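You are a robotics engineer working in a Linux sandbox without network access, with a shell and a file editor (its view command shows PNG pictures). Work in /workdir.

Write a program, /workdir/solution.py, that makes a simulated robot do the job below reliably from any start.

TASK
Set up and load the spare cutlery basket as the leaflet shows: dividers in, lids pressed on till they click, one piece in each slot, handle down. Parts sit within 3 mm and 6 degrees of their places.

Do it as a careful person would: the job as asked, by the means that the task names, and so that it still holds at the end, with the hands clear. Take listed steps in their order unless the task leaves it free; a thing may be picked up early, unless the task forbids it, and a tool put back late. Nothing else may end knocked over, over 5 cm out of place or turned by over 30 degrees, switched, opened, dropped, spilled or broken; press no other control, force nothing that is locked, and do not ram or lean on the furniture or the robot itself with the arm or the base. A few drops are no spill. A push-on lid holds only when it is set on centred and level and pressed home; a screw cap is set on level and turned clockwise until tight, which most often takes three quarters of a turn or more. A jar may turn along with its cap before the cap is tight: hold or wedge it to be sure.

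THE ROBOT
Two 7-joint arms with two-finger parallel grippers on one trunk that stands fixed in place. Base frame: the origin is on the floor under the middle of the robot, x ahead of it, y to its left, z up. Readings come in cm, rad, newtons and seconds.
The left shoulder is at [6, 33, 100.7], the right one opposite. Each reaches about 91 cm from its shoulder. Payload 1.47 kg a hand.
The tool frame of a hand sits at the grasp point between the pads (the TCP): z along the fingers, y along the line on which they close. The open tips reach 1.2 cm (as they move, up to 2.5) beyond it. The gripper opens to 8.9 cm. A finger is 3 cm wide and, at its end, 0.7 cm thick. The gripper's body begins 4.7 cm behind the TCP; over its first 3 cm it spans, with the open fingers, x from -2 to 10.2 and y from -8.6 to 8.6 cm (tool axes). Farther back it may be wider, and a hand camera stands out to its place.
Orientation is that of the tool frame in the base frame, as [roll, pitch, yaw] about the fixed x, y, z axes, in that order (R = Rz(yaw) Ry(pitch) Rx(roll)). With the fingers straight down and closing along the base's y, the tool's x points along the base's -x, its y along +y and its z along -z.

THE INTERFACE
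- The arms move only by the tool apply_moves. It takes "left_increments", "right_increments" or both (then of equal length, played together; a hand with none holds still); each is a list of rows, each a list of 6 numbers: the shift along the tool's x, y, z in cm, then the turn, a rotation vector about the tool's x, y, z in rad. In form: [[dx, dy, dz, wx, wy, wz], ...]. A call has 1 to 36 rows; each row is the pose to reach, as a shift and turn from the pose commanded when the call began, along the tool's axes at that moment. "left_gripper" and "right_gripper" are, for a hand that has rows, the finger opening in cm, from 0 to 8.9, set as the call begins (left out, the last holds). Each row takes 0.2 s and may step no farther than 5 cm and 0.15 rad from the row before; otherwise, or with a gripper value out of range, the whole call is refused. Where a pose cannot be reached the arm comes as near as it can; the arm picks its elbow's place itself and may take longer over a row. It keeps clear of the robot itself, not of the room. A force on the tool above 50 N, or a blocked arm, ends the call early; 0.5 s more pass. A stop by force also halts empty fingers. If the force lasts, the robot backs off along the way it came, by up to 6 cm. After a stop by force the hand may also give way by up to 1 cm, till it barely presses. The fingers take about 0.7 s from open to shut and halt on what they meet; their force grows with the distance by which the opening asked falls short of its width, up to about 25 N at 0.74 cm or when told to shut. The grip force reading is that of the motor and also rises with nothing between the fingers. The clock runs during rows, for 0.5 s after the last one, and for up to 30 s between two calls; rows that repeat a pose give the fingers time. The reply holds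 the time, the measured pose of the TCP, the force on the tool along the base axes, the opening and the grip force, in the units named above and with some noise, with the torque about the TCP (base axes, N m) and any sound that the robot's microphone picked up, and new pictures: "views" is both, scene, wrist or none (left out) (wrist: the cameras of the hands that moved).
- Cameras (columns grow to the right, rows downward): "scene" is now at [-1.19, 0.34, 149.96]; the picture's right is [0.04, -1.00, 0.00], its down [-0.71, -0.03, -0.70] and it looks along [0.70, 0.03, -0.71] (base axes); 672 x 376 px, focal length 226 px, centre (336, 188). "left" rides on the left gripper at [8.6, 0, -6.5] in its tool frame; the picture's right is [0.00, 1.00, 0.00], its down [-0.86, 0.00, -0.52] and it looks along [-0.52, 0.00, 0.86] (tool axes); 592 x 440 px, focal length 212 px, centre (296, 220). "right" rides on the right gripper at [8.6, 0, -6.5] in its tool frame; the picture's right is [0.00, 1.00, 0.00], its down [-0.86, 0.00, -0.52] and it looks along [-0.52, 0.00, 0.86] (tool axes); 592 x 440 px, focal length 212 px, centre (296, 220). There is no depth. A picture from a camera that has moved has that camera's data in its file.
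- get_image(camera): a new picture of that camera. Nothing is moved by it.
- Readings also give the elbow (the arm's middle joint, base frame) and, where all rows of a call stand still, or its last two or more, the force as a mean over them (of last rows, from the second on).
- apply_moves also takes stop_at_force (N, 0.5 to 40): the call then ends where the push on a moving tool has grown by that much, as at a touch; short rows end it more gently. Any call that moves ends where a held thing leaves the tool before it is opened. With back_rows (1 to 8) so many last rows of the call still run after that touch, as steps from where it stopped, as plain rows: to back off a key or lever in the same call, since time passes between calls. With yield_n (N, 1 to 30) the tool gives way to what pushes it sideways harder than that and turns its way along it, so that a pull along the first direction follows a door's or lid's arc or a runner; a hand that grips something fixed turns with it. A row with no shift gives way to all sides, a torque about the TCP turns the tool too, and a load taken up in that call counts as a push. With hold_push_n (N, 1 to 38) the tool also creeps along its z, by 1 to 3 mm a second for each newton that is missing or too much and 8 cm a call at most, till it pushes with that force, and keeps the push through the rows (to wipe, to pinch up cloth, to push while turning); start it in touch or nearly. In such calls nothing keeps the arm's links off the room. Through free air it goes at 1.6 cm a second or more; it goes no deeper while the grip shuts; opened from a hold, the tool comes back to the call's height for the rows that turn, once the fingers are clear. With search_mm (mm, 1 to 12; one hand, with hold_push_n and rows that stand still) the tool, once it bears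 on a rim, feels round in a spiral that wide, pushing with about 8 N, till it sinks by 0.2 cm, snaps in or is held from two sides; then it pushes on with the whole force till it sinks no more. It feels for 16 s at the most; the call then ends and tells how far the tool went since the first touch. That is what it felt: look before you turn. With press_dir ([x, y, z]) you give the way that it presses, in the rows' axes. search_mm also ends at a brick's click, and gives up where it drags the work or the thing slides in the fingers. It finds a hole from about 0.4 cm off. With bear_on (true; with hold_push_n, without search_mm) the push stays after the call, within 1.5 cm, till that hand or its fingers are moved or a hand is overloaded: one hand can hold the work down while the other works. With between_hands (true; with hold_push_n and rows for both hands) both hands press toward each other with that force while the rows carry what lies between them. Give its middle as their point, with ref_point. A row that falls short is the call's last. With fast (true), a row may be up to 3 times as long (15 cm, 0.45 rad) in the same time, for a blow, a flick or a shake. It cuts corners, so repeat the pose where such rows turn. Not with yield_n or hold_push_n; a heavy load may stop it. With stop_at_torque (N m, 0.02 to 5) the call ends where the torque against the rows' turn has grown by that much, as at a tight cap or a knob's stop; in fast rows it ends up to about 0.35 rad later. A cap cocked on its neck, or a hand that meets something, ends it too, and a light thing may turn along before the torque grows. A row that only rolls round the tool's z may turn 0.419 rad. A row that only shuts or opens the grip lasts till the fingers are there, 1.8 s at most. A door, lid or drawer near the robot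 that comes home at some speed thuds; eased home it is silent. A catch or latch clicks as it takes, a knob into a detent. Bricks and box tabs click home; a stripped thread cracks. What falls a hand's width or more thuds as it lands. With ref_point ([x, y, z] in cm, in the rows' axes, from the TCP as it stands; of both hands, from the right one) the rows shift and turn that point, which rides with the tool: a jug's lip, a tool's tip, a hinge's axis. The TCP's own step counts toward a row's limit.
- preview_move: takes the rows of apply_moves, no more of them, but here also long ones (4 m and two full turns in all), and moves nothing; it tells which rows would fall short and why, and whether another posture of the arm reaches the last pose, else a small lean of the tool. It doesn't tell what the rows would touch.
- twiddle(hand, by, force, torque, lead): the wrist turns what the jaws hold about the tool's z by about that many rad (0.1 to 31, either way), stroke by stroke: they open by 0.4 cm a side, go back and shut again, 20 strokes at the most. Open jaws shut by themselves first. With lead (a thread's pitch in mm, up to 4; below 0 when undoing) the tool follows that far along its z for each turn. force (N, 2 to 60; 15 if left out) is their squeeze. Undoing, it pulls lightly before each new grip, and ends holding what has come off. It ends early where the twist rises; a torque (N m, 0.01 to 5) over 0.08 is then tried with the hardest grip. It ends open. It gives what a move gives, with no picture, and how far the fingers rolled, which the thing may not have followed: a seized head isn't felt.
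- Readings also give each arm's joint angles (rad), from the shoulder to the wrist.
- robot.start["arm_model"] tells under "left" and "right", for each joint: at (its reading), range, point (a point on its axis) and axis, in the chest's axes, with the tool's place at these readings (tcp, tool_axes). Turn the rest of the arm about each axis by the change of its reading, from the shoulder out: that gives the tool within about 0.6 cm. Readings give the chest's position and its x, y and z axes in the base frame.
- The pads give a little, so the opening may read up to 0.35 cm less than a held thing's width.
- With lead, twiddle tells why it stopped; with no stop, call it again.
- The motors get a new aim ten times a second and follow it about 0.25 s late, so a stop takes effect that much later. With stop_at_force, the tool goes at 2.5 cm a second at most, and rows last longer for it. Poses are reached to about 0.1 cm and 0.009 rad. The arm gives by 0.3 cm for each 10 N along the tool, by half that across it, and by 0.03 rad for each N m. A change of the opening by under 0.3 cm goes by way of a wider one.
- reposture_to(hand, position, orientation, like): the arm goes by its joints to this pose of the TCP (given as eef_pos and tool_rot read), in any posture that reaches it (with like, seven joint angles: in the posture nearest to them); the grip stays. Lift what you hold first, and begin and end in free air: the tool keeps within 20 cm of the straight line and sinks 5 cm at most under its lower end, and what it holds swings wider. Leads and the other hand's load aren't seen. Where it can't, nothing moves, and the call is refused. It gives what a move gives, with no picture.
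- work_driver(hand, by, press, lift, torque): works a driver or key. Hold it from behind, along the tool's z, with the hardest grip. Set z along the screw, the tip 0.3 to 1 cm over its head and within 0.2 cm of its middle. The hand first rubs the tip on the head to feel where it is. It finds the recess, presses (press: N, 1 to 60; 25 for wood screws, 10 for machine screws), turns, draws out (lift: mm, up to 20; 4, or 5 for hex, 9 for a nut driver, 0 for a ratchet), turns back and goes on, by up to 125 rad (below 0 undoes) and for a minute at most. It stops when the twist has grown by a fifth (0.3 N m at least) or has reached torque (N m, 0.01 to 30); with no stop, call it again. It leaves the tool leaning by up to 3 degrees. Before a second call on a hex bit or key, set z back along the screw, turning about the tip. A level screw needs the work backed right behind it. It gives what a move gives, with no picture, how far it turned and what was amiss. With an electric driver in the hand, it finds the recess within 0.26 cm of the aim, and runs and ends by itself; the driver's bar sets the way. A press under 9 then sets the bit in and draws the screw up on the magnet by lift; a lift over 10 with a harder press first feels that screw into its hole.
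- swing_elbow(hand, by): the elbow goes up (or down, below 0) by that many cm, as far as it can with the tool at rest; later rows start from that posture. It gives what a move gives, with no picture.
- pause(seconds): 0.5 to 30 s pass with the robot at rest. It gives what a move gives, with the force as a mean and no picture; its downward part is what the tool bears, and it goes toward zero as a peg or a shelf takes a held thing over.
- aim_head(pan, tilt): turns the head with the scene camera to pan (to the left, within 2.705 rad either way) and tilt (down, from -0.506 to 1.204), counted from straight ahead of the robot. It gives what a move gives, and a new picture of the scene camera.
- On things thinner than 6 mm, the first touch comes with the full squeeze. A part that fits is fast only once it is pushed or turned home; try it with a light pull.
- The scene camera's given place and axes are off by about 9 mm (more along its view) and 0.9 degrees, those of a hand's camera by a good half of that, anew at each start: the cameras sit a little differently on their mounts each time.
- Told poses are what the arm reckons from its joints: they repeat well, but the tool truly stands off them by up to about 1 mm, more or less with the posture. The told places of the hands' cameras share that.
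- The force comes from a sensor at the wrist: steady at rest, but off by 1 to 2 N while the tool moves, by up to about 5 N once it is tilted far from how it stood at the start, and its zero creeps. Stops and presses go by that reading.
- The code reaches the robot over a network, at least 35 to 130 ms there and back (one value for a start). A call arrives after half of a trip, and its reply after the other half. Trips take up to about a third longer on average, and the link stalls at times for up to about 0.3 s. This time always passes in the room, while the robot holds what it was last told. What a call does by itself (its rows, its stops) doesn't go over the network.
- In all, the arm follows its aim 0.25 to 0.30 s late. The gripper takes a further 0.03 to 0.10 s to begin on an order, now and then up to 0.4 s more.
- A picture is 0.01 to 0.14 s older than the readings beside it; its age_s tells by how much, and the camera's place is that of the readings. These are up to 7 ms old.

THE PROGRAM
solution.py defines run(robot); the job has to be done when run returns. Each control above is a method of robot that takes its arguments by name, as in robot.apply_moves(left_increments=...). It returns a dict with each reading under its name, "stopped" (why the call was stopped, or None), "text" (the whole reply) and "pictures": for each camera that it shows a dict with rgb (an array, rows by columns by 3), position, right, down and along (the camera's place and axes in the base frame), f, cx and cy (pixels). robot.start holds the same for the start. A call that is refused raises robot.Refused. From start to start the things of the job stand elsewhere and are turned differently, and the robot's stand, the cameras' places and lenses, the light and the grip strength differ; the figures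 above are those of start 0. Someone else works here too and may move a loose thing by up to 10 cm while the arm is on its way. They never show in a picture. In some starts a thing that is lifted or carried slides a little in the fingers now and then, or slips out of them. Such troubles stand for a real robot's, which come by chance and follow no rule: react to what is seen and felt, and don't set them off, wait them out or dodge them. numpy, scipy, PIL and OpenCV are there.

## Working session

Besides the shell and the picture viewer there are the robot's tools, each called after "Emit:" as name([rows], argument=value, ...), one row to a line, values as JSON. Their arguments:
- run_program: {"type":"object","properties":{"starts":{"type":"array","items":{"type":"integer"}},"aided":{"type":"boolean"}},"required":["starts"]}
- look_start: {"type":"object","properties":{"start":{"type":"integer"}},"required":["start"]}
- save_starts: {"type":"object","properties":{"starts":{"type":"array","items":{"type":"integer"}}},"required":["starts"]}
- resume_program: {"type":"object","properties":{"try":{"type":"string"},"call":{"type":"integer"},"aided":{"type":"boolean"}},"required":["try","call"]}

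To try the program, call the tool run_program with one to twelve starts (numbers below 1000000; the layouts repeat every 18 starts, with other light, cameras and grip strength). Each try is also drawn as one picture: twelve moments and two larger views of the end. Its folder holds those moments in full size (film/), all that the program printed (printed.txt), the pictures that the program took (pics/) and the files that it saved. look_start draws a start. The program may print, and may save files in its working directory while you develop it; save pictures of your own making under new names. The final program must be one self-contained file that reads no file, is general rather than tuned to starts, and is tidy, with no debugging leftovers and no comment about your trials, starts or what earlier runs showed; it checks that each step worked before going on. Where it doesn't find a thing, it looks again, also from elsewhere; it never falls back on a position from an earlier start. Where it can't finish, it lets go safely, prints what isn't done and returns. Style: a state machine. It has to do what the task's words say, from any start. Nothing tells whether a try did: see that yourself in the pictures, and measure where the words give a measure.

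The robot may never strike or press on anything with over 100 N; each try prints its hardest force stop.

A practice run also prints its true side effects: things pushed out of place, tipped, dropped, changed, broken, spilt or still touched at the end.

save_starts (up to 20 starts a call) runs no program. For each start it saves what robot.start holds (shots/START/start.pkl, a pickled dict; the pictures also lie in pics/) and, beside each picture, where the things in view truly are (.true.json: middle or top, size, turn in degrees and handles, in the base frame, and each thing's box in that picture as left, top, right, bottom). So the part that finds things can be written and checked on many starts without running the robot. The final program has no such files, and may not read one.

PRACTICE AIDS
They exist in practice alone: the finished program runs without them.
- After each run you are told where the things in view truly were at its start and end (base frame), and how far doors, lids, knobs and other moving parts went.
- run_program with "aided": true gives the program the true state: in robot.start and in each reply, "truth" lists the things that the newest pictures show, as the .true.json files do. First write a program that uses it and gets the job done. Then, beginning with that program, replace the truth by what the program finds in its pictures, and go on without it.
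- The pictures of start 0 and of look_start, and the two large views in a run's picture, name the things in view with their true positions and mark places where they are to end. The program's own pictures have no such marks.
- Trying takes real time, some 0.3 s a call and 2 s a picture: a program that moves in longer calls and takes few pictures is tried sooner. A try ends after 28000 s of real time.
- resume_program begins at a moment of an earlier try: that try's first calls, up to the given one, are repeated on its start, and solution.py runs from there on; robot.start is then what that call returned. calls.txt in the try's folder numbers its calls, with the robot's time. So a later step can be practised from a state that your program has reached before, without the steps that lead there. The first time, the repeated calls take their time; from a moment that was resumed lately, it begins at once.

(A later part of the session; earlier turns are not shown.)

View /workdir/tmp/a.png

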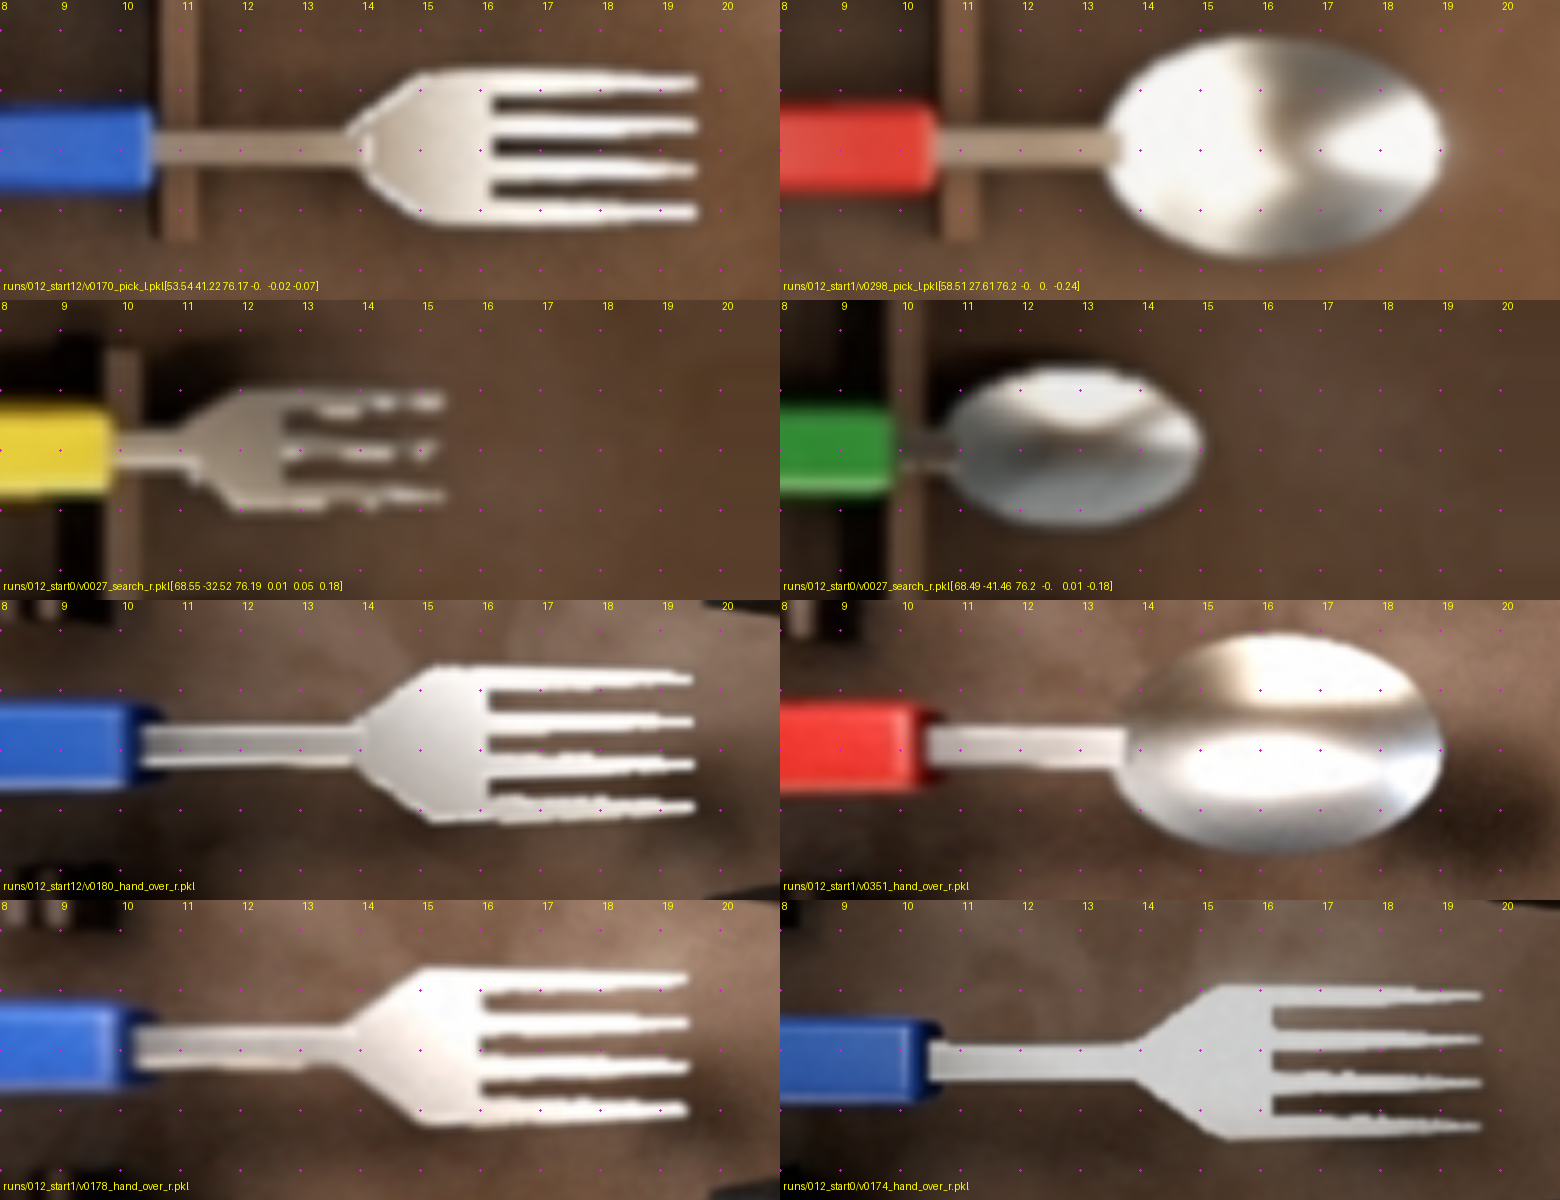

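```bash
cd /workdir; wc -l src/*.py dev/*.py; cat src/a_head.py src/b_model.py
```

```text
   115 src/a_head.py
   227 src/b_model.py
   290 src/c_vision.py
   199 src/d_arm.py
    82 src/e_bench.py
   411 src/f_job.py
    58 dev/ba.py
    98 dev/base0.py
     6 dev/build.py
    77 dev/edge0.py
    68 dev/edge1.py
    72 dev/fake.py
   121 dev/hooks.py
    56 dev/kin.py
    29 dev/lib.py
    27 dev/meas.py
    20 dev/mont.py
    17 dev/pm.py
     6 dev/t1.py
    11 dev/t2.py
    14 dev/t3.py
    14 dev/t4.py
    17 dev/t5.py
    21 dev/t6.py
    13 dev/t7.py
     9 dev/vm.py
  2078 total
"""Set up and load the spare cutlery basket: dividers, lids, then the cutlery bay by bay.

Lengths are in cm.  A pose is a 4 x 4 matrix, in the base frame unless its name says otherwise.
"""
from collections import namedtuple
from enum import Enum, auto

import cv2
import numpy as np
from scipy.optimize import least_squares
from scipy.spatial.transform import Rotation


# ---------------------------------------------------------------- poses and boxes

Box = namedtuple("Box", "pose half")


def pose_of(place, axes):
    pose = np.eye(4)
    pose[:3, :3], pose[:3, 3] = axes, place
    return pose


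def shift(x=0.0, y=0.0, z=0.0):
    return pose_of((x, y, z), np.eye(3))


def turn(axis, degrees):
    return pose_of((0, 0, 0), Rotation.from_euler(axis, degrees, degrees=True).as_matrix())


def nudge(step):
    """The pose for a shift and a rotation vector (six numbers)."""
    return pose_of(step[:3], Rotation.from_rotvec(step[3:6]).as_matrix())


def inverse(pose):
    return pose_of(-pose[:3, 3] @ pose[:3, :3], pose[:3, :3].T)


def step_between(first, second):
    """Shift and rotation vector from one pose to another, along the axes of the first."""
    change = inverse(first) @ second
    return np.r_[change[:3, 3], Rotation.from_matrix(change[:3, :3]).as_rotvec()]


def apart(first, second):
    """Distance and angle (degrees) between two poses."""
    step = step_between(first, second)
    return np.linalg.norm(step[:3]), np.degrees(np.linalg.norm(step[3:]))


def placed(pose, points):
    return np.asarray(points, float) @ pose[:3, :3].T + pose[:3, 3]


def raised(pose, height):
    return shift(z=height) @ pose


def heading(pose):
    return np.degrees(np.arctan2(pose[1, 0], pose[0, 0]))


def levelled(pose, z):
    """The same place and heading, level at the height z."""
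    return shift(*pose[:2, 3], z) @ turn("z", heading(pose))


def unit(vectors):
    return vectors / (np.linalg.norm(vectors, axis=-1, keepdims=True) + 1e-9)


def box(xs, ys, zs):
    spans = np.array([xs, ys, zs], float)
    return Box(shift(*spans.mean(1)), np.abs(spans[:, 1] - spans[:, 0]) / 2)


def boxes_at(pose, boxes, margin=0.0):
    return [Box(pose @ one.pose, one.half + margin) for one in boxes]


def hidden(eye, points, boxes):
    """Which points have a box between them and the eye."""
    covered = np.zeros(len(points), bool)
    for one in boxes:
        start = placed(inverse(one.pose), eye)
        ray = (points - eye) @ one.pose[:3, :3] + 1e-9
        ends = np.array([(-one.half - start) / ray, (one.half - start) / ray])
        enter, leave = ends.min(0).max(1), ends.max(0).min(1)
        covered |= (enter < leave) & (enter < 0.99) & (leave > 0)
    return covered


def clearance(points, boxes):
    """The least distance from any point to any box, negative inside."""
    least = 99.0
    for one in boxes:
        out = np.abs(placed(inverse(one.pose), points)) - one.half
        gaps = np.linalg.norm(np.maximum(out, 0), axis=1) + np.minimum(out.max(1), 0)
        least = min(least, gaps.min())
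    return least


def skin(boxes, spacing=0.8):
    """Points spread over the faces of some boxes."""
    points = []
    for one in boxes:
        ticks = [np.linspace(-half, half, int(2 * half / spacing) + 2) for half in one.half]
        grid = np.stack(np.meshgrid(*ticks), -1).reshape(-1, 3)
        points.append(placed(one.pose, grid[np.isclose(np.abs(grid), one.half).any(1)]))
    return np.vstack(points)


# ---------------------------------------------------------------- the parts and the hand

MAT_Z, MAT_THICKNESS = 74.8, 0.8

# Points on the edges of a part, each with the edge's direction, the way out of the part and the
# depth of the side wall below it.
Edges = namedtuple("Edges", "points along out wall")


def joined(parts):
    return Edges(*(np.concatenate(column) for column in zip(*parts)))


def edge(start, end, out, count, wall=0.0):
    start, end = np.array(start, float), np.array(end, float)
    points = start + (np.arange(count)[:, None] + 0.5) / count * (end - start)
    return Edges(points, np.tile(unit(end - start), (count, 1)),
                 np.tile(np.array(out, float), (count, 1)), np.full(count, wall))


def rectangle(x, half_x, half_y, z, counts, wall, hole=False):
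    """The edges of a level face or hole, short of its corners."""
    way, long_x, long_y = -1 if hole else 1, half_x - 0.12, half_y - 0.12
    sides = []
    for side in (1, -1):
        at_x, at_y = x + side * half_x, side * half_y
        sides.append(edge((x - long_x, at_y, z), (x + long_x, at_y, z), (0, way * side, 0), counts[0], wall))
        sides.append(edge((at_x, -long_y, z), (at_x, long_y, z), (way * side, 0, 0), counts[1], wall))
    return joined(sides)


def outline(solid, rounding, eye):
    """The silhouette of a box with rounded edges, as seen from the eye."""
    core, sides = solid.half - rounding, []
    for axis in range(3):
        across = [other for other in range(3) if other != axis]
        for signs in ((1, 1), (1, -1), (-1, 1), (-1, -1)):
            corner = np.zeros(3)
            corner[across] = signs
            middle, along = solid.pose[:3, 3] + corner * core, np.eye(3)[axis]
            out = unit(np.cross(along, middle - eye))
            out = out if out @ corner > 0 else -out
            if (out * corner)[across].min() >= 0:
                middle, half = middle + rounding * out, along * (core[axis] - 0.08)
                sides.append(edge(middle - half, middle + half, out, 24 if core[axis] > 2 else 9))
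    return joined(sides)


def within(x, y, half_x, half_y):
    return (np.abs(x) <= half_x) & (np.abs(y) <= half_y)


def finger_tip(opening):
    """How far the fingers end beyond the TCP; they swing on links."""
    return np.sqrt(5.5 ** 2 - (opening / 2 - 0.9) ** 2) - 3.0


def hand_boxes(opening):
    """Body, camera, fingers and links, in the tool frame."""
    tip, gap = finger_tip(opening), opening / 2
    knuckle_y, knuckle_z = 5.1 + 1.05 * gap - 0.06 * gap ** 2, -4.0 - 0.3 * gap - 0.075 * gap ** 2
    boxes = [box((-2.3, 2.7), (-5.1, 5.1), (-17, -4.8)), box((-5.5, -2.3), (-1.8, 1.8), (-12.3, -8)),
             box((7.2, 10.6), (-2.2, 2.2), (-10, -6.6)), box((2.7, 7.2), (-0.8, 0.8), (-12.5, -9))]
    for side in (1, -1):
        boxes += [box((-1.5, 1.5), (side * gap, side * (gap + 0.7)), (tip - 1.2, tip)),
                  box((-1.5, 1.5), (side * gap, side * (gap + 1.4)), (tip - 4.9, tip - 1.2)),
                  box((-1.3, 1.3), (side * gap, side * (gap + 2.9)), (tip - 7.2, tip - 4.9)),
                  box((-0.7, 0.7), (side * (gap + 2), side * knuckle_y), (knuckle_z - 2, knuckle_z + 0.65))]
    return boxes


def hand_over(x, z, lean, depth=2.45):
    """A tool pose whose axis runs down through (x, 0, z), depth beyond the TCP.

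    The fingers close along y and point toward +x by lean degrees; the camera is on the +x side.
    """
    return shift(x, 0, z) @ turn("y", -lean) @ turn("x", 180) @ shift(z=-depth)


def corner_drop(lean):
    """How far a leaning finger's lower corner lies below the middle of its tip."""
    return 1.5 * abs(np.sin(np.radians(lean)))


# A way to hold a part: the tool's pose in the part's frame, and how much less it is liked.
Grip = namedtuple("Grip", "tool dislike")

# Each kind of part below tells its colour (tint), its solid boxes, the edges to look for from an
# eye, and the grips that suit it where it lies.  A grey part's pattern is 1 on its pale top face,
# which lies at the height top, and -1 on what is darker beside it.


class Basket:
    """Its frame lies under its middle, with x away from the robot and y toward its handle."""

    name, tint = "basket", "grey"
    floor, top = 0.4, 7.9
    bays, grooves = (9.0, 3.0, -3.0, -9.0), (6.0, 0.0, -6.0)
    body = [box((-6.55, 6.55), (-12.47, 12.47), (0, top)), box((-3.1, 3.1), (12.47, 14.9), (6.0, 7.4))]

    def __init__(self):
        self.boxes = [box((side * 5.75, side * 6.25), (y - 0.6, y + 0.6), (self.top, self.top + 0.7))
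                      for side in (1, -1) for y in self.bays]
        ledge, end = self.top, self.top - 0.23
        self.rim = joined([one for side in (1, -1) for one in (
            edge((side * 6.55, -12.2, ledge), (side * 6.55, 12.2, ledge), (side, 0, 0), 60, 0.5),
            edge((side * 5.17, -11.7, ledge), (side * 5.17, 11.7, ledge), (-side, 0, 0), 50, 7.0),
            edge((-4.9, side * 12.47, end), (4.9, side * 12.47, end), (0, side, 0), 30, 0.8),
            edge((-4.9, side * 11.97, end), (4.9, side * 11.97, end), (0, -side, 0), 20, 7.0))])

    def edges(self, eye):
        return self.rim

    def pattern(self, x, y):
        rim = within(x, y, 6.4, 12.3) & ~within(x, y, 5.3, 11.8)
        return 1.0 * rim - (within(x, y, 7.9, 13.6) & ~within(x, y, 6.8, 12.7))


class Divider:
    """Its frame lies under its middle, with x along it."""

    name, tint = "divider", "grey"
    top, width, opening = 7.3, 0.4, 2.4
    boxes = [box((-5.1, 5.1), (-0.2, 0.2), (0, top))]
    holder = [box((side * 3.0, side * 5.2), (-0.7, 0.7), (0, 1.5)) for side in (1, -1)]

    def edges(self, eye):
        return rectangle(0, 5.1, 0.2, self.top, (24, 8), self.top)

    def pattern(self, x, y):
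        return 1.0 * within(x, y, 5.0, 0.14) - (within(x, y, 6.2, 0.75) & ~within(x, y, 5.3, 0.35))

    def grips(self, pose):
        return [Grip(hand_over(x, self.top - 2.3, lean), dislike)
                for x, lean, dislike in ((0.0, 15, 0.0), (-1.0, 28, 0.4))]


class Lid:
    """Its frame lies under its middle, with x along it; a block stands at each end."""

    name, tint = "lid", "grey"
    top, width, opening = 0.8, 2.8, 4.4
    slots = (3.25, 0.0, -3.25)
    boxes = [box((-5.25, 5.25), (-2.85, 2.85), (0, top)),
             box((5.25, 6.7), (-1.4, 1.4), (0, 2.2)), box((-6.7, -5.25), (-1.4, 1.4), (0, 2.2))]
    holder = []

    def edges(self, eye):
        return joined([rectangle(0, 5.25, 2.85, self.top, (22, 16), self.top)]
                      + [rectangle(x, 0.575, 0.825, self.top, (4, 6), self.top, hole=True) for x in self.slots]
                      + [rectangle(x, 0.725, 1.4, 2.2, (3, 5), 2.2) for x in (5.97, -5.97)])

    def pattern(self, x, y):
        from_slot = np.min([np.abs(x - slot) for slot in self.slots], 0)
        plate = within(x, y, 5.1, 2.65) & ~within(from_slot, y, 0.7, 0.95)
        beside = within(x, y, 5.0, 4.0) & (np.abs(y) > 3.4)
        return 1.0 * plate - (beside | within(from_slot, y, 0.45, 0.7))

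    def grips(self, pose):
        return [Grip(hand_over(-6.5, z, lean), dislike)
                for z, lean, dislike in ((1.3, 20, 0.0), (1.25, 30, 0.4), (1.3, 8, 0.5))]


class Piece:
    """A kind of cutlery.  Its frame lies at the handle's end, x toward the head, z out of the hollow.

    The head is widest at head_at, and bulges below the handle by bulge.
    """

    width, opening, half_thickness, on_rails = 1.35, 2.8, 0.45, 1.4

    def __init__(self, name, tint, length, handle, head_width, head_at, bulge):
        self.name, self.tint, self.length, self.handle = name, tint, length, handle
        self.head_width, self.head_at = head_width, head_at
        thick, half = self.half_thickness, head_width / 2
        tip = 0.65 * half if bulge else half
        self.boxes = [box((0, handle), (-self.width / 2, self.width / 2), (-thick, thick)),
                      box((handle, length - 1.0), (-half, half), (-thick - bulge, thick)),
                      box((length - 1.0, length), (-tip, tip), (-thick, thick))]
        self.holder = [box((x - 0.3, x + 0.3), (-2.7, 2.7), (-self.on_rails, -thick)) for x in (1.3, handle + 0.7)]

    def edges(self, eye):
        return outline(self.boxes[0], 0.15, eye)

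    def grips(self, pose):
        """By the handle, with the camera toward the head or away from it, just clear of the mat."""
        lowest = np.clip(MAT_Z + 0.15 - placed(pose, (4, 0, 0))[2], -0.95, -0.3)
        return [Grip(shift(x) @ turn("z", way) @ hand_over(0, lowest + corner_drop(lean), lean), dislike)
                for x, way, lean, dislike in ((3.8, 0, 28, 0.0), (4.0, 180, 0, 0.3), (4.0, 180, -15, 0.6))]

    def head_grips(self):
        """Across the head, leaning so that the piece can be stood on its handle from above."""
        return [Grip(turn("z", 180) @ hand_over(-self.head_at, 0, lean, depth=1.0), dislike)
                for lean, dislike in ((55, 0.0), (45, 0.5), (37, 1.2))]


BASKET, DIVIDER, LID = Basket(), Divider(), Lid()


class Assembly:
    """The basket with lids on it, at these poses in its frame."""

    tint = "grey"

    def __init__(self, lids):
        self.boxes = BASKET.boxes + [one for lid in lids for one in boxes_at(lid, LID.boxes)]
        flat = LID.edges(None)
        self.all = joined([BASKET.rim] + [flat._replace(points=placed(lid, flat.points)) for lid in lids])

    def edges(self, eye):
        return self.all


# One kind for each bay, from the basket's handle on.
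PIECES = (Piece("dinner fork", "blue", 19.6, 10.5, 2.5, 17.9, 0.0),
          Piece("soup spoon", "red", 19.0, 10.5, 3.6, 16.3, 0.3),
          Piece("cake fork", "yellow", 15.2, 9.6, 1.9, 14.0, 0.0),
          Piece("coffee spoon", "green", 14.8, 9.6, 2.5, 12.7, 0.1))

# The leaflet's steps in their order; place is in the basket's frame.  Each bay is filled from the back.
Step = namedtuple("Step", "label kind place")
STEPS = ([Step(f"divider {index + 1}", DIVIDER, shift(0, y, BASKET.floor)) for index, y in enumerate(BASKET.grooves)]
         + [Step(f"lid {index + 1}", LID, shift(0, y, BASKET.top)) for index, y in enumerate(BASKET.bays)]
         + [Step(f"{piece.name} {index + 1}", piece, shift(x, y, BASKET.floor) @ turn("y", -90))
            for piece, y in zip(PIECES, BASKET.bays) for index, x in enumerate(LID.slots)])
```

```bash
cd /workdir; cat src/c_vision.py
```

```text
# ---------------------------------------------------------------- seeing

# Weights of red, green and blue that bring a colour out against the brown mat and the wood.
TINTS = {"grey": (-0.5, 0, 1), "blue": (-0.5, 0, 0.5), "red": (0.45, -1, 0.55), "yellow": (-0.45, 1, -0.55),
         "green": (-0.45, 1, -0.55), "orange": (0.5, 0, -0.5)}
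# The middle and half width of a colour's hues (degrees), and its least saturation.
HUES = {"blue": (224, 26, 0.30), "red": (-3, 15, 0.28), "yellow": (54, 13, 0.52), "green": (122, 44, 0.20)}

# A part's pose, and the share of its edges in view that the picture bears out.
Fit = namedtuple("Fit", "pose share")


class View:
    """A picture of a hand camera, with the camera's and the tool's pose."""

    def __init__(self, picture, tool, opening, correction):
        axes = np.array([picture["right"], picture["down"], picture["along"]], float).T
        self.told = pose_of(picture["position"], Rotation.from_matrix(axes).as_matrix())
        self.camera, self.tool = self.told @ correction, tool
        self.focal, self.centre = picture["f"], np.array([picture["cx"], picture["cy"]]) - 0.5
        rgb = np.asarray(picture["rgb"], np.float32)
        self.rgb = cv2.GaussianBlur(rgb, (0, 0), 0.7)
        self.sharp = cv2.cvtColor(self.rgb, cv2.COLOR_RGB2YCrCb)
        self.hand = boxes_at(tool, [one for one in hand_boxes(opening) if one.pose[0, 3] < 2], 0.15)

    def project(self, points, camera=None):
        local = placed(inverse(self.camera if camera is None else camera), points)
        return local[..., :2] / np.maximum(local[..., 2:], 0.01) * self.focal + self.centre

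    def on_level(self, pixels, z):
        """Where the rays through some pixels meet the level z."""
        rays = np.c_[(pixels - self.centre) / self.focal, np.ones(len(pixels))] @ self.camera[:3, :3].T
        return self.camera[:3, 3] + rays * (z - self.camera[2, 3]) / np.minimum(rays[:, 2:], -1e-3)

    def shows(self, points, boxes=(), camera=None):
        """Which points are in the picture, with neither the hand nor these boxes before them."""
        camera = self.camera if camera is None else camera
        pixels = self.project(points, camera)
        inside = (pixels > 3).all(1) & (pixels < np.array(self.rgb.shape[1::-1]) - 4).all(1)
        return inside & ~hidden(camera[:3, 3], points, self.hand + list(boxes))

    def tint(self, name):
        return self.rgb @ np.array(TINTS[name], np.float32)

    def tint_at(self, name, points):
        return sample(self.tint(name), self.project(points)[None])[0]

    def coloured(self, name):
        """The pixels that have a handle's colour."""
        middle, width, least = HUES[name]
        red, green, blue = cv2.split(self.rgb)
        hue = np.degrees(np.arctan2(3 ** 0.5 * (green - blue), 2 * red - green - blue))
        saturation = np.ptp(self.rgb, axis=2) / (self.rgb.max(2) + 10)
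        amount = self.tint(name) * ((np.abs((hue - middle + 180) % 360 - 180) < width) & (saturation > least))
        return amount > np.maximum(0.35 * cv2.dilate(amount, np.ones((9, 9))), 11)


def sample(image, pixels):
    pixels = pixels.astype(np.float32)
    return cv2.remap(image, pixels[..., 0], pixels[..., 1], cv2.INTER_CUBIC, borderMode=cv2.BORDER_REPLICATE)


def drops_across(image, pixels, normals, reach):
    """Offsets along each normal, in quarter pixels, and by how much the image falls there."""
    offsets = np.arange(-reach - 0.5, reach + 0.51, 0.25)
    line = pixels[:, None] + offsets[:, None] * normals[:, None]
    sideways = (normals[:, ::-1] * (0.7, -0.7))[:, None]
    profile = (sample(image, line - sideways) + sample(image, line) + sample(image, line + sideways)) / 3
    return offsets[2:-2], profile[:, :-4] - profile[:, 4:]


def lock_on(image, pixels, normals, reach):
    """Offsets along the normals for the shift, turn and scale that best lay the edges on the image."""
    offsets, drops = drops_across(image, pixels, normals, 2 * reach)
    drops = np.clip(cv2.GaussianBlur(drops, (0, 0), sigmaX=3, sigmaY=0.01), -4, 12)
    arms = pixels - pixels.mean(0)
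    arms /= np.sqrt((arms ** 2).sum(1).mean())
    effects = np.c_[normals, (arms[:, ::-1] * (1, -1) * normals).sum(1), (arms * normals).sum(1)]
    best, size = np.zeros(4), reach
    for count in (2 * int(reach / 1.5) + 1, 7):
        wide, narrow = np.linspace(-size, size, count), np.linspace(-size, size, 7) * (0.4 if size > 2 else 1)
        tries = best + np.stack(np.meshgrid(wide, wide, narrow, narrow), -1).reshape(-1, 4)
        columns = np.clip(np.rint((tries @ effects.T - offsets[0]) * 4).astype(int), 0, len(offsets) - 1)
        scores = drops[np.arange(len(pixels)), columns].mean(1) - 0.02 * np.linalg.norm(tries, axis=1)
        best, size = tries[scores.argmax()], 1.5
    return effects @ best


def match_edges(view, camera, pose, kind, screens, reach):
    """Look for a part's edges in a picture: widely by its colour, or closely by sharp contrast.

    Gives the points found (part's frame), their pixels and normals, and how many were looked for.
    """
    edges = kind.edges(placed(inverse(pose), camera[:3, 3]))

    def seen(points):
        return view.project(placed(pose, points), camera)

    pixels = seen(edges.points)
    normals = unit(seen(edges.points + 0.01 * edges.along) - pixels)[:, ::-1] * (1, -1)
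    normals *= np.sign(((seen(edges.points + 0.01 * edges.out) - pixels) * normals).sum(1))[:, None]
    beside = placed(pose, edges.points + 0.08 * edges.out + (0, 0, 0.03))
    own = boxes_at(pose, kind.boxes) if kind.tint == "grey" else []
    usable = view.shows(beside, list(screens) + own, camera)
    wall = ((seen(edges.points - edges.wall[:, None] * (0, 0, 1)) - pixels) * normals).sum(1)
    if reach < 2:
        usable &= (wall < 0.4) | (wall > 2.5)
    points, pixels, normals = edges.points[usable], pixels[usable], normals[usable]
    if len(points) < 12:
        return points[:0], pixels[:0], normals[:0], len(edges.points)
    if reach < 2:
        offsets, drops = drops_across(view.sharp, pixels, normals, reach)
        strength, least = np.linalg.norm(drops, axis=2), 4.0
    else:
        tint = view.tint(kind.tint)
        pixels = pixels + normals * lock_on(tint, pixels, normals, reach)[:, None]
        offsets, strength = drops_across(tint, pixels, normals, 2.0)
        least = 2.5
    peak = strength[:, 1:-1].argmax(1) + 1
    before, top, after = (strength[np.arange(len(peak)), peak + step] for step in (-1, 0, 1))
    found = (top >= before) & (top >= after) & (top > least)
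    offset = offsets[peak] + 0.125 * (before - after) / np.minimum(before - 2 * top + after, -1e-6)
    return points[found], (pixels + normals * offset[:, None])[found], normals[found], len(points)


def fit_edges(views, arrange, kind, spread, screens, reach, start=0.0):
    """Find the numbers for which a part's edges lie on those in the pictures.

    arrange(view, numbers) gives the camera's and the part's pose; spread is how far each number may
    lie from zero.  Gives the numbers and, for each view, the share of the edge points that agree.
    """
    scaled = start / spread
    for radius in (reach, 3.0, 1.6, 1.3):
        matches = [match_edges(view, *arrange(view, scaled * spread), kind, screens, radius) for view in views]
        weight = 0.13 * np.sqrt(sum(len(match[0]) for match in matches) / len(views) + 1)

        def misses(values):
            gaps = []
            for view, (points, pixels, normals, _) in zip(views, matches):
                camera, pose = arrange(view, values * spread)
                gaps.append(((view.project(placed(pose, points), camera) - pixels) * normals).sum(1))
            return gaps

        def softened(values):
            gaps = np.concatenate(misses(values))
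            return np.r_[gaps / (1 + (gaps / 0.4) ** 2) ** 0.25, weight * values]

        scaled = least_squares(softened, scaled, max_nfev=25).x
    shares = [(np.abs(gaps) < 0.9).sum() / match[3] for gaps, match in zip(misses(scaled), matches)]
    return scaled * spread, shares


def in_radians(spread):
    return np.r_[spread[:3], np.radians(spread[3:])]


def refine(views, pose, kind, spread, screens=(), reach=8.0, pivot=np.eye(4)):
    """Fit a part's pose to pictures; spread is in cm and degrees, along the pivot's axes in the part.

    Every camera but the first may stand a little off its place.
    """
    def arrange(view, numbers):
        offsets = np.r_[0, 0, 0, numbers[6:]].reshape(-1, 3)
        return view.camera @ shift(*offsets[views.index(view)]), pose @ pivot @ nudge(numbers) @ inverse(pivot)

    spread = np.r_[in_radians(spread), [0.1] * 3 * (len(views) - 1)]
    numbers, shares = fit_edges(views, arrange, kind, spread, screens, reach)
    return Fit(arrange(views[0], numbers)[1], shares[0])


def calibrate(views, basket):
    """How a camera truly sits on its mount, and the basket's pose, from several views of the rim."""
    def arrange(view, numbers):
        return view.told @ nudge(numbers), basket @ nudge(numbers[6:])

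    spread = np.r_[in_radians((0.7, 0.7, 1.2, 1, 1, 1)), in_radians((0.7, 0.7, 0.02, 0.01, 0.01, 1))]
    numbers, shares = np.zeros(12), [0.0]
    for count in range(1, len(views) + 1):
        numbers, shares = fit_edges(views[:count], arrange, BASKET, spread, (), 18.0 if count == 1 else 10.0, numbers)
    return nudge(numbers), Fit(arrange(views[0], numbers)[1], min(shares))


def scan(view, kind, centre, size, headings):
    """Where a grey part's pattern lies in a stretch of the table, as (likeness, pose), best first."""
    cell = 0.15 if kind is DIVIDER else 0.25
    xs, ys = (middle + np.arange(-half, half, cell) for middle, half in zip(centre, size))
    points = np.stack([*np.meshgrid(xs, ys, indexing="ij"), np.full((len(xs), len(ys)), MAT_Z + kind.top)], -1)
    coarse = points[::3, ::3]
    open_to_view = view.shows(coarse.reshape(-1, 3)).reshape(coarse.shape[:2]).astype(np.float32)
    mask = cv2.resize(open_to_view, points.shape[1::-1], interpolation=cv2.INTER_NEAREST)
    image = sample(view.tint("grey"), view.project(points)) * mask
    across, along = np.meshgrid(*[np.arange(-15, 15.01, cell)] * 2)
    best, best_heading = np.full(image.shape, -1.0), np.zeros(image.shape)

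    def summed(picture, kernel):
        return cv2.filter2D(picture, -1, kernel, borderType=cv2.BORDER_CONSTANT)

    for degrees in headings:
        cos, sin = np.cos(np.radians(degrees)), np.sin(np.radians(degrees))
        signs = kind.pattern(cos * along + sin * across, cos * across - sin * along)
        border = int(min(np.argwhere(signs).min(), len(signs) - 1 - np.argwhere(signs).max()))
        signs = signs[border:len(signs) - border, border:len(signs) - border]
        means, spreads, cover = [], 0.0, 1.0
        for kernel in ((signs > 0), (signs < 0)):
            kernel = (kernel / kernel.sum()).astype(np.float32)
            seen = np.maximum(summed(mask, kernel), 1e-3)
            means.append(summed(image, kernel) / seen)
            spreads = spreads + np.maximum(summed(image ** 2, kernel) / seen - means[-1] ** 2, 0)
            cover = np.minimum(cover, seen)
        contrast = means[0] - means[1]
        likeness = np.where(cover > 0.6, contrast / np.sqrt(contrast ** 2 + 2 * spreads + 100), -1)
        best_heading[likeness > best] = degrees
        best = np.maximum(best, likeness)
    peaks = np.argwhere((best > 0.4) & (best == cv2.dilate(best, np.ones((int(3 / cell) + 1,) * 2))))
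    found = [(best[i, j], shift(xs[i], ys[j], MAT_Z) @ turn("z", best_heading[i, j])) for i, j in peaks]
    return sorted(found, key=lambda one: -one[0])


def find_basket(view, centre):
    """The basket's pose, with y toward its orange handle, or None."""
    for likeness, pose in scan(view, BASKET, centre, (30, 45), range(-88, 92, 4))[:3]:
        fit = refine([view], pose, BASKET, (1, 1, 0.7, 1, 1, 3))
        if likeness > 0.55 and fit.share > 0.6:
            both = [levelled(fit.pose, MAT_Z) @ turn("z", way) for way in (0, 180)]
            handle = [(x, y, 6.9) for x in (-1.5, 0, 1.5) for y in np.arange(13.4, 15.3, 0.3)]
            return max(both, key=lambda one: np.percentile(view.tint_at("orange", placed(one, handle)), 80))
    return None


def find_handles(view, piece):
    """Rough poses of the pieces of one kind that lie on the table, by the colour of their handles."""
    z = MAT_Z + piece.on_rails
    count, labels = cv2.connectedComponents(view.coloured(piece.tint).astype(np.uint8))
    poses = []
    for label in 1 + np.flatnonzero(np.bincount(labels.ravel(), minlength=count)[1:] > 60):
        points = view.on_level(np.argwhere(labels == label)[:, ::-1].astype(float), z)[:, :2]
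        along, across = np.linalg.eigh(np.cov(points.T))[1].T[::-1]
        (start, end), (left, right) = (np.percentile(points @ axis, (0.5, 99.5)) for axis in (along, across))
        if 0.8 < (end - start) / piece.handle < 1.2 and 0.7 < right - left < 2.6:
            middle = along * (start + end) / 2 + across * (left + right) / 2
            poses.append(shift(*middle, z) @ turn("z", np.degrees(np.arctan2(along[1], along[0])))
                         @ shift(-piece.handle / 2))
    return poses


def head_likeness(view, piece, pose):
    """How much greyer the place of the head is than the table just beside it."""
    def greyness(across):
        lengths = np.linspace(piece.handle + 0.4, piece.head_at, 16)
        points = placed(pose, [(x, side * across, 0) for x in lengths for side in (1, -1)])
        red, _, blue = sample(view.rgb, view.project(points)[None])[0].T
        return np.where(view.shows(points), (blue - red) / (blue + red + 20), np.nan)

    gain = greyness(0.12) - greyness(piece.head_width / 2 + 0.5)
    return np.nanmedian(gain) if np.isfinite(gain).sum() > 8 else 0.04


def is_grey(view, kind, pose):
    """Whether the top face of a divider or lid at this pose looks grey."""
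    face = placed(pose, [(x, 0, kind.top) for x in (-4.5, -2.2, -1.2, 1.2, 2.2, 4.5)])
    red, _, blue = np.median(sample(view.rgb, view.project(face)[None])[0], axis=0)
    return 0.85 * red < blue < 1.45 * red + 10


def find_parts(view, kind, centre, size, basket, expected=None):
    """The poses of the loose parts of one kind in a stretch of the table, the surest first.

    Only a close look, at a part that is expected there, tells its height and how it tilts.
    """
    screens, fits, free = boxes_at(basket, BASKET.body), [], 0.1 if expected is None else 1.0
    if kind in PIECES:
        for pose in find_handles(view, kind):
            fit = refine([view], pose, kind, (1, 1, 0.6 * free, 2 * free, 3 * free, 5), screens, 5.0,
                         shift(kind.handle / 2))
            both = (fit.pose, fit.pose @ shift(kind.handle) @ turn("z", 180))
            fits.append(Fit(max(both, key=lambda one: head_likeness(view, kind, one)), fit.share))
    else:
        step, spread = (6, (1, 1, 0.5, 3, 3, 6)) if kind is LID else (3, (1, 1, 0.05, 0.1, 0.3, 3))
        guesses = [pose for likeness, pose in scan(view, kind, centre, size, range(0, 180, step))[:12] if likeness > 0.75]
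        for pose in guesses + ([] if expected is None else [expected]):
            if clearance(placed(pose, [(0, 0, 1)]), screens) > 2.5 and is_grey(view, kind, pose):
                fits.append(refine([view], pose, kind, spread, screens, 4.0))
    poses, least = [], 0.3 if kind in PIECES else 0.85 if kind is DIVIDER and expected is None else 0.6
    for pose, share in sorted(fits, key=lambda fit: -fit.share):
        middle = placed(pose, [kind.boxes[0].pose[:3, 3]])
        taken = [one for other in poses for one in boxes_at(other, kind.boxes)]
        if share > least and (np.abs(middle[0, :2] - centre) < size).all() and clearance(middle, screens + taken) > 0.5:
            poses.append(pose)
    return poses
```

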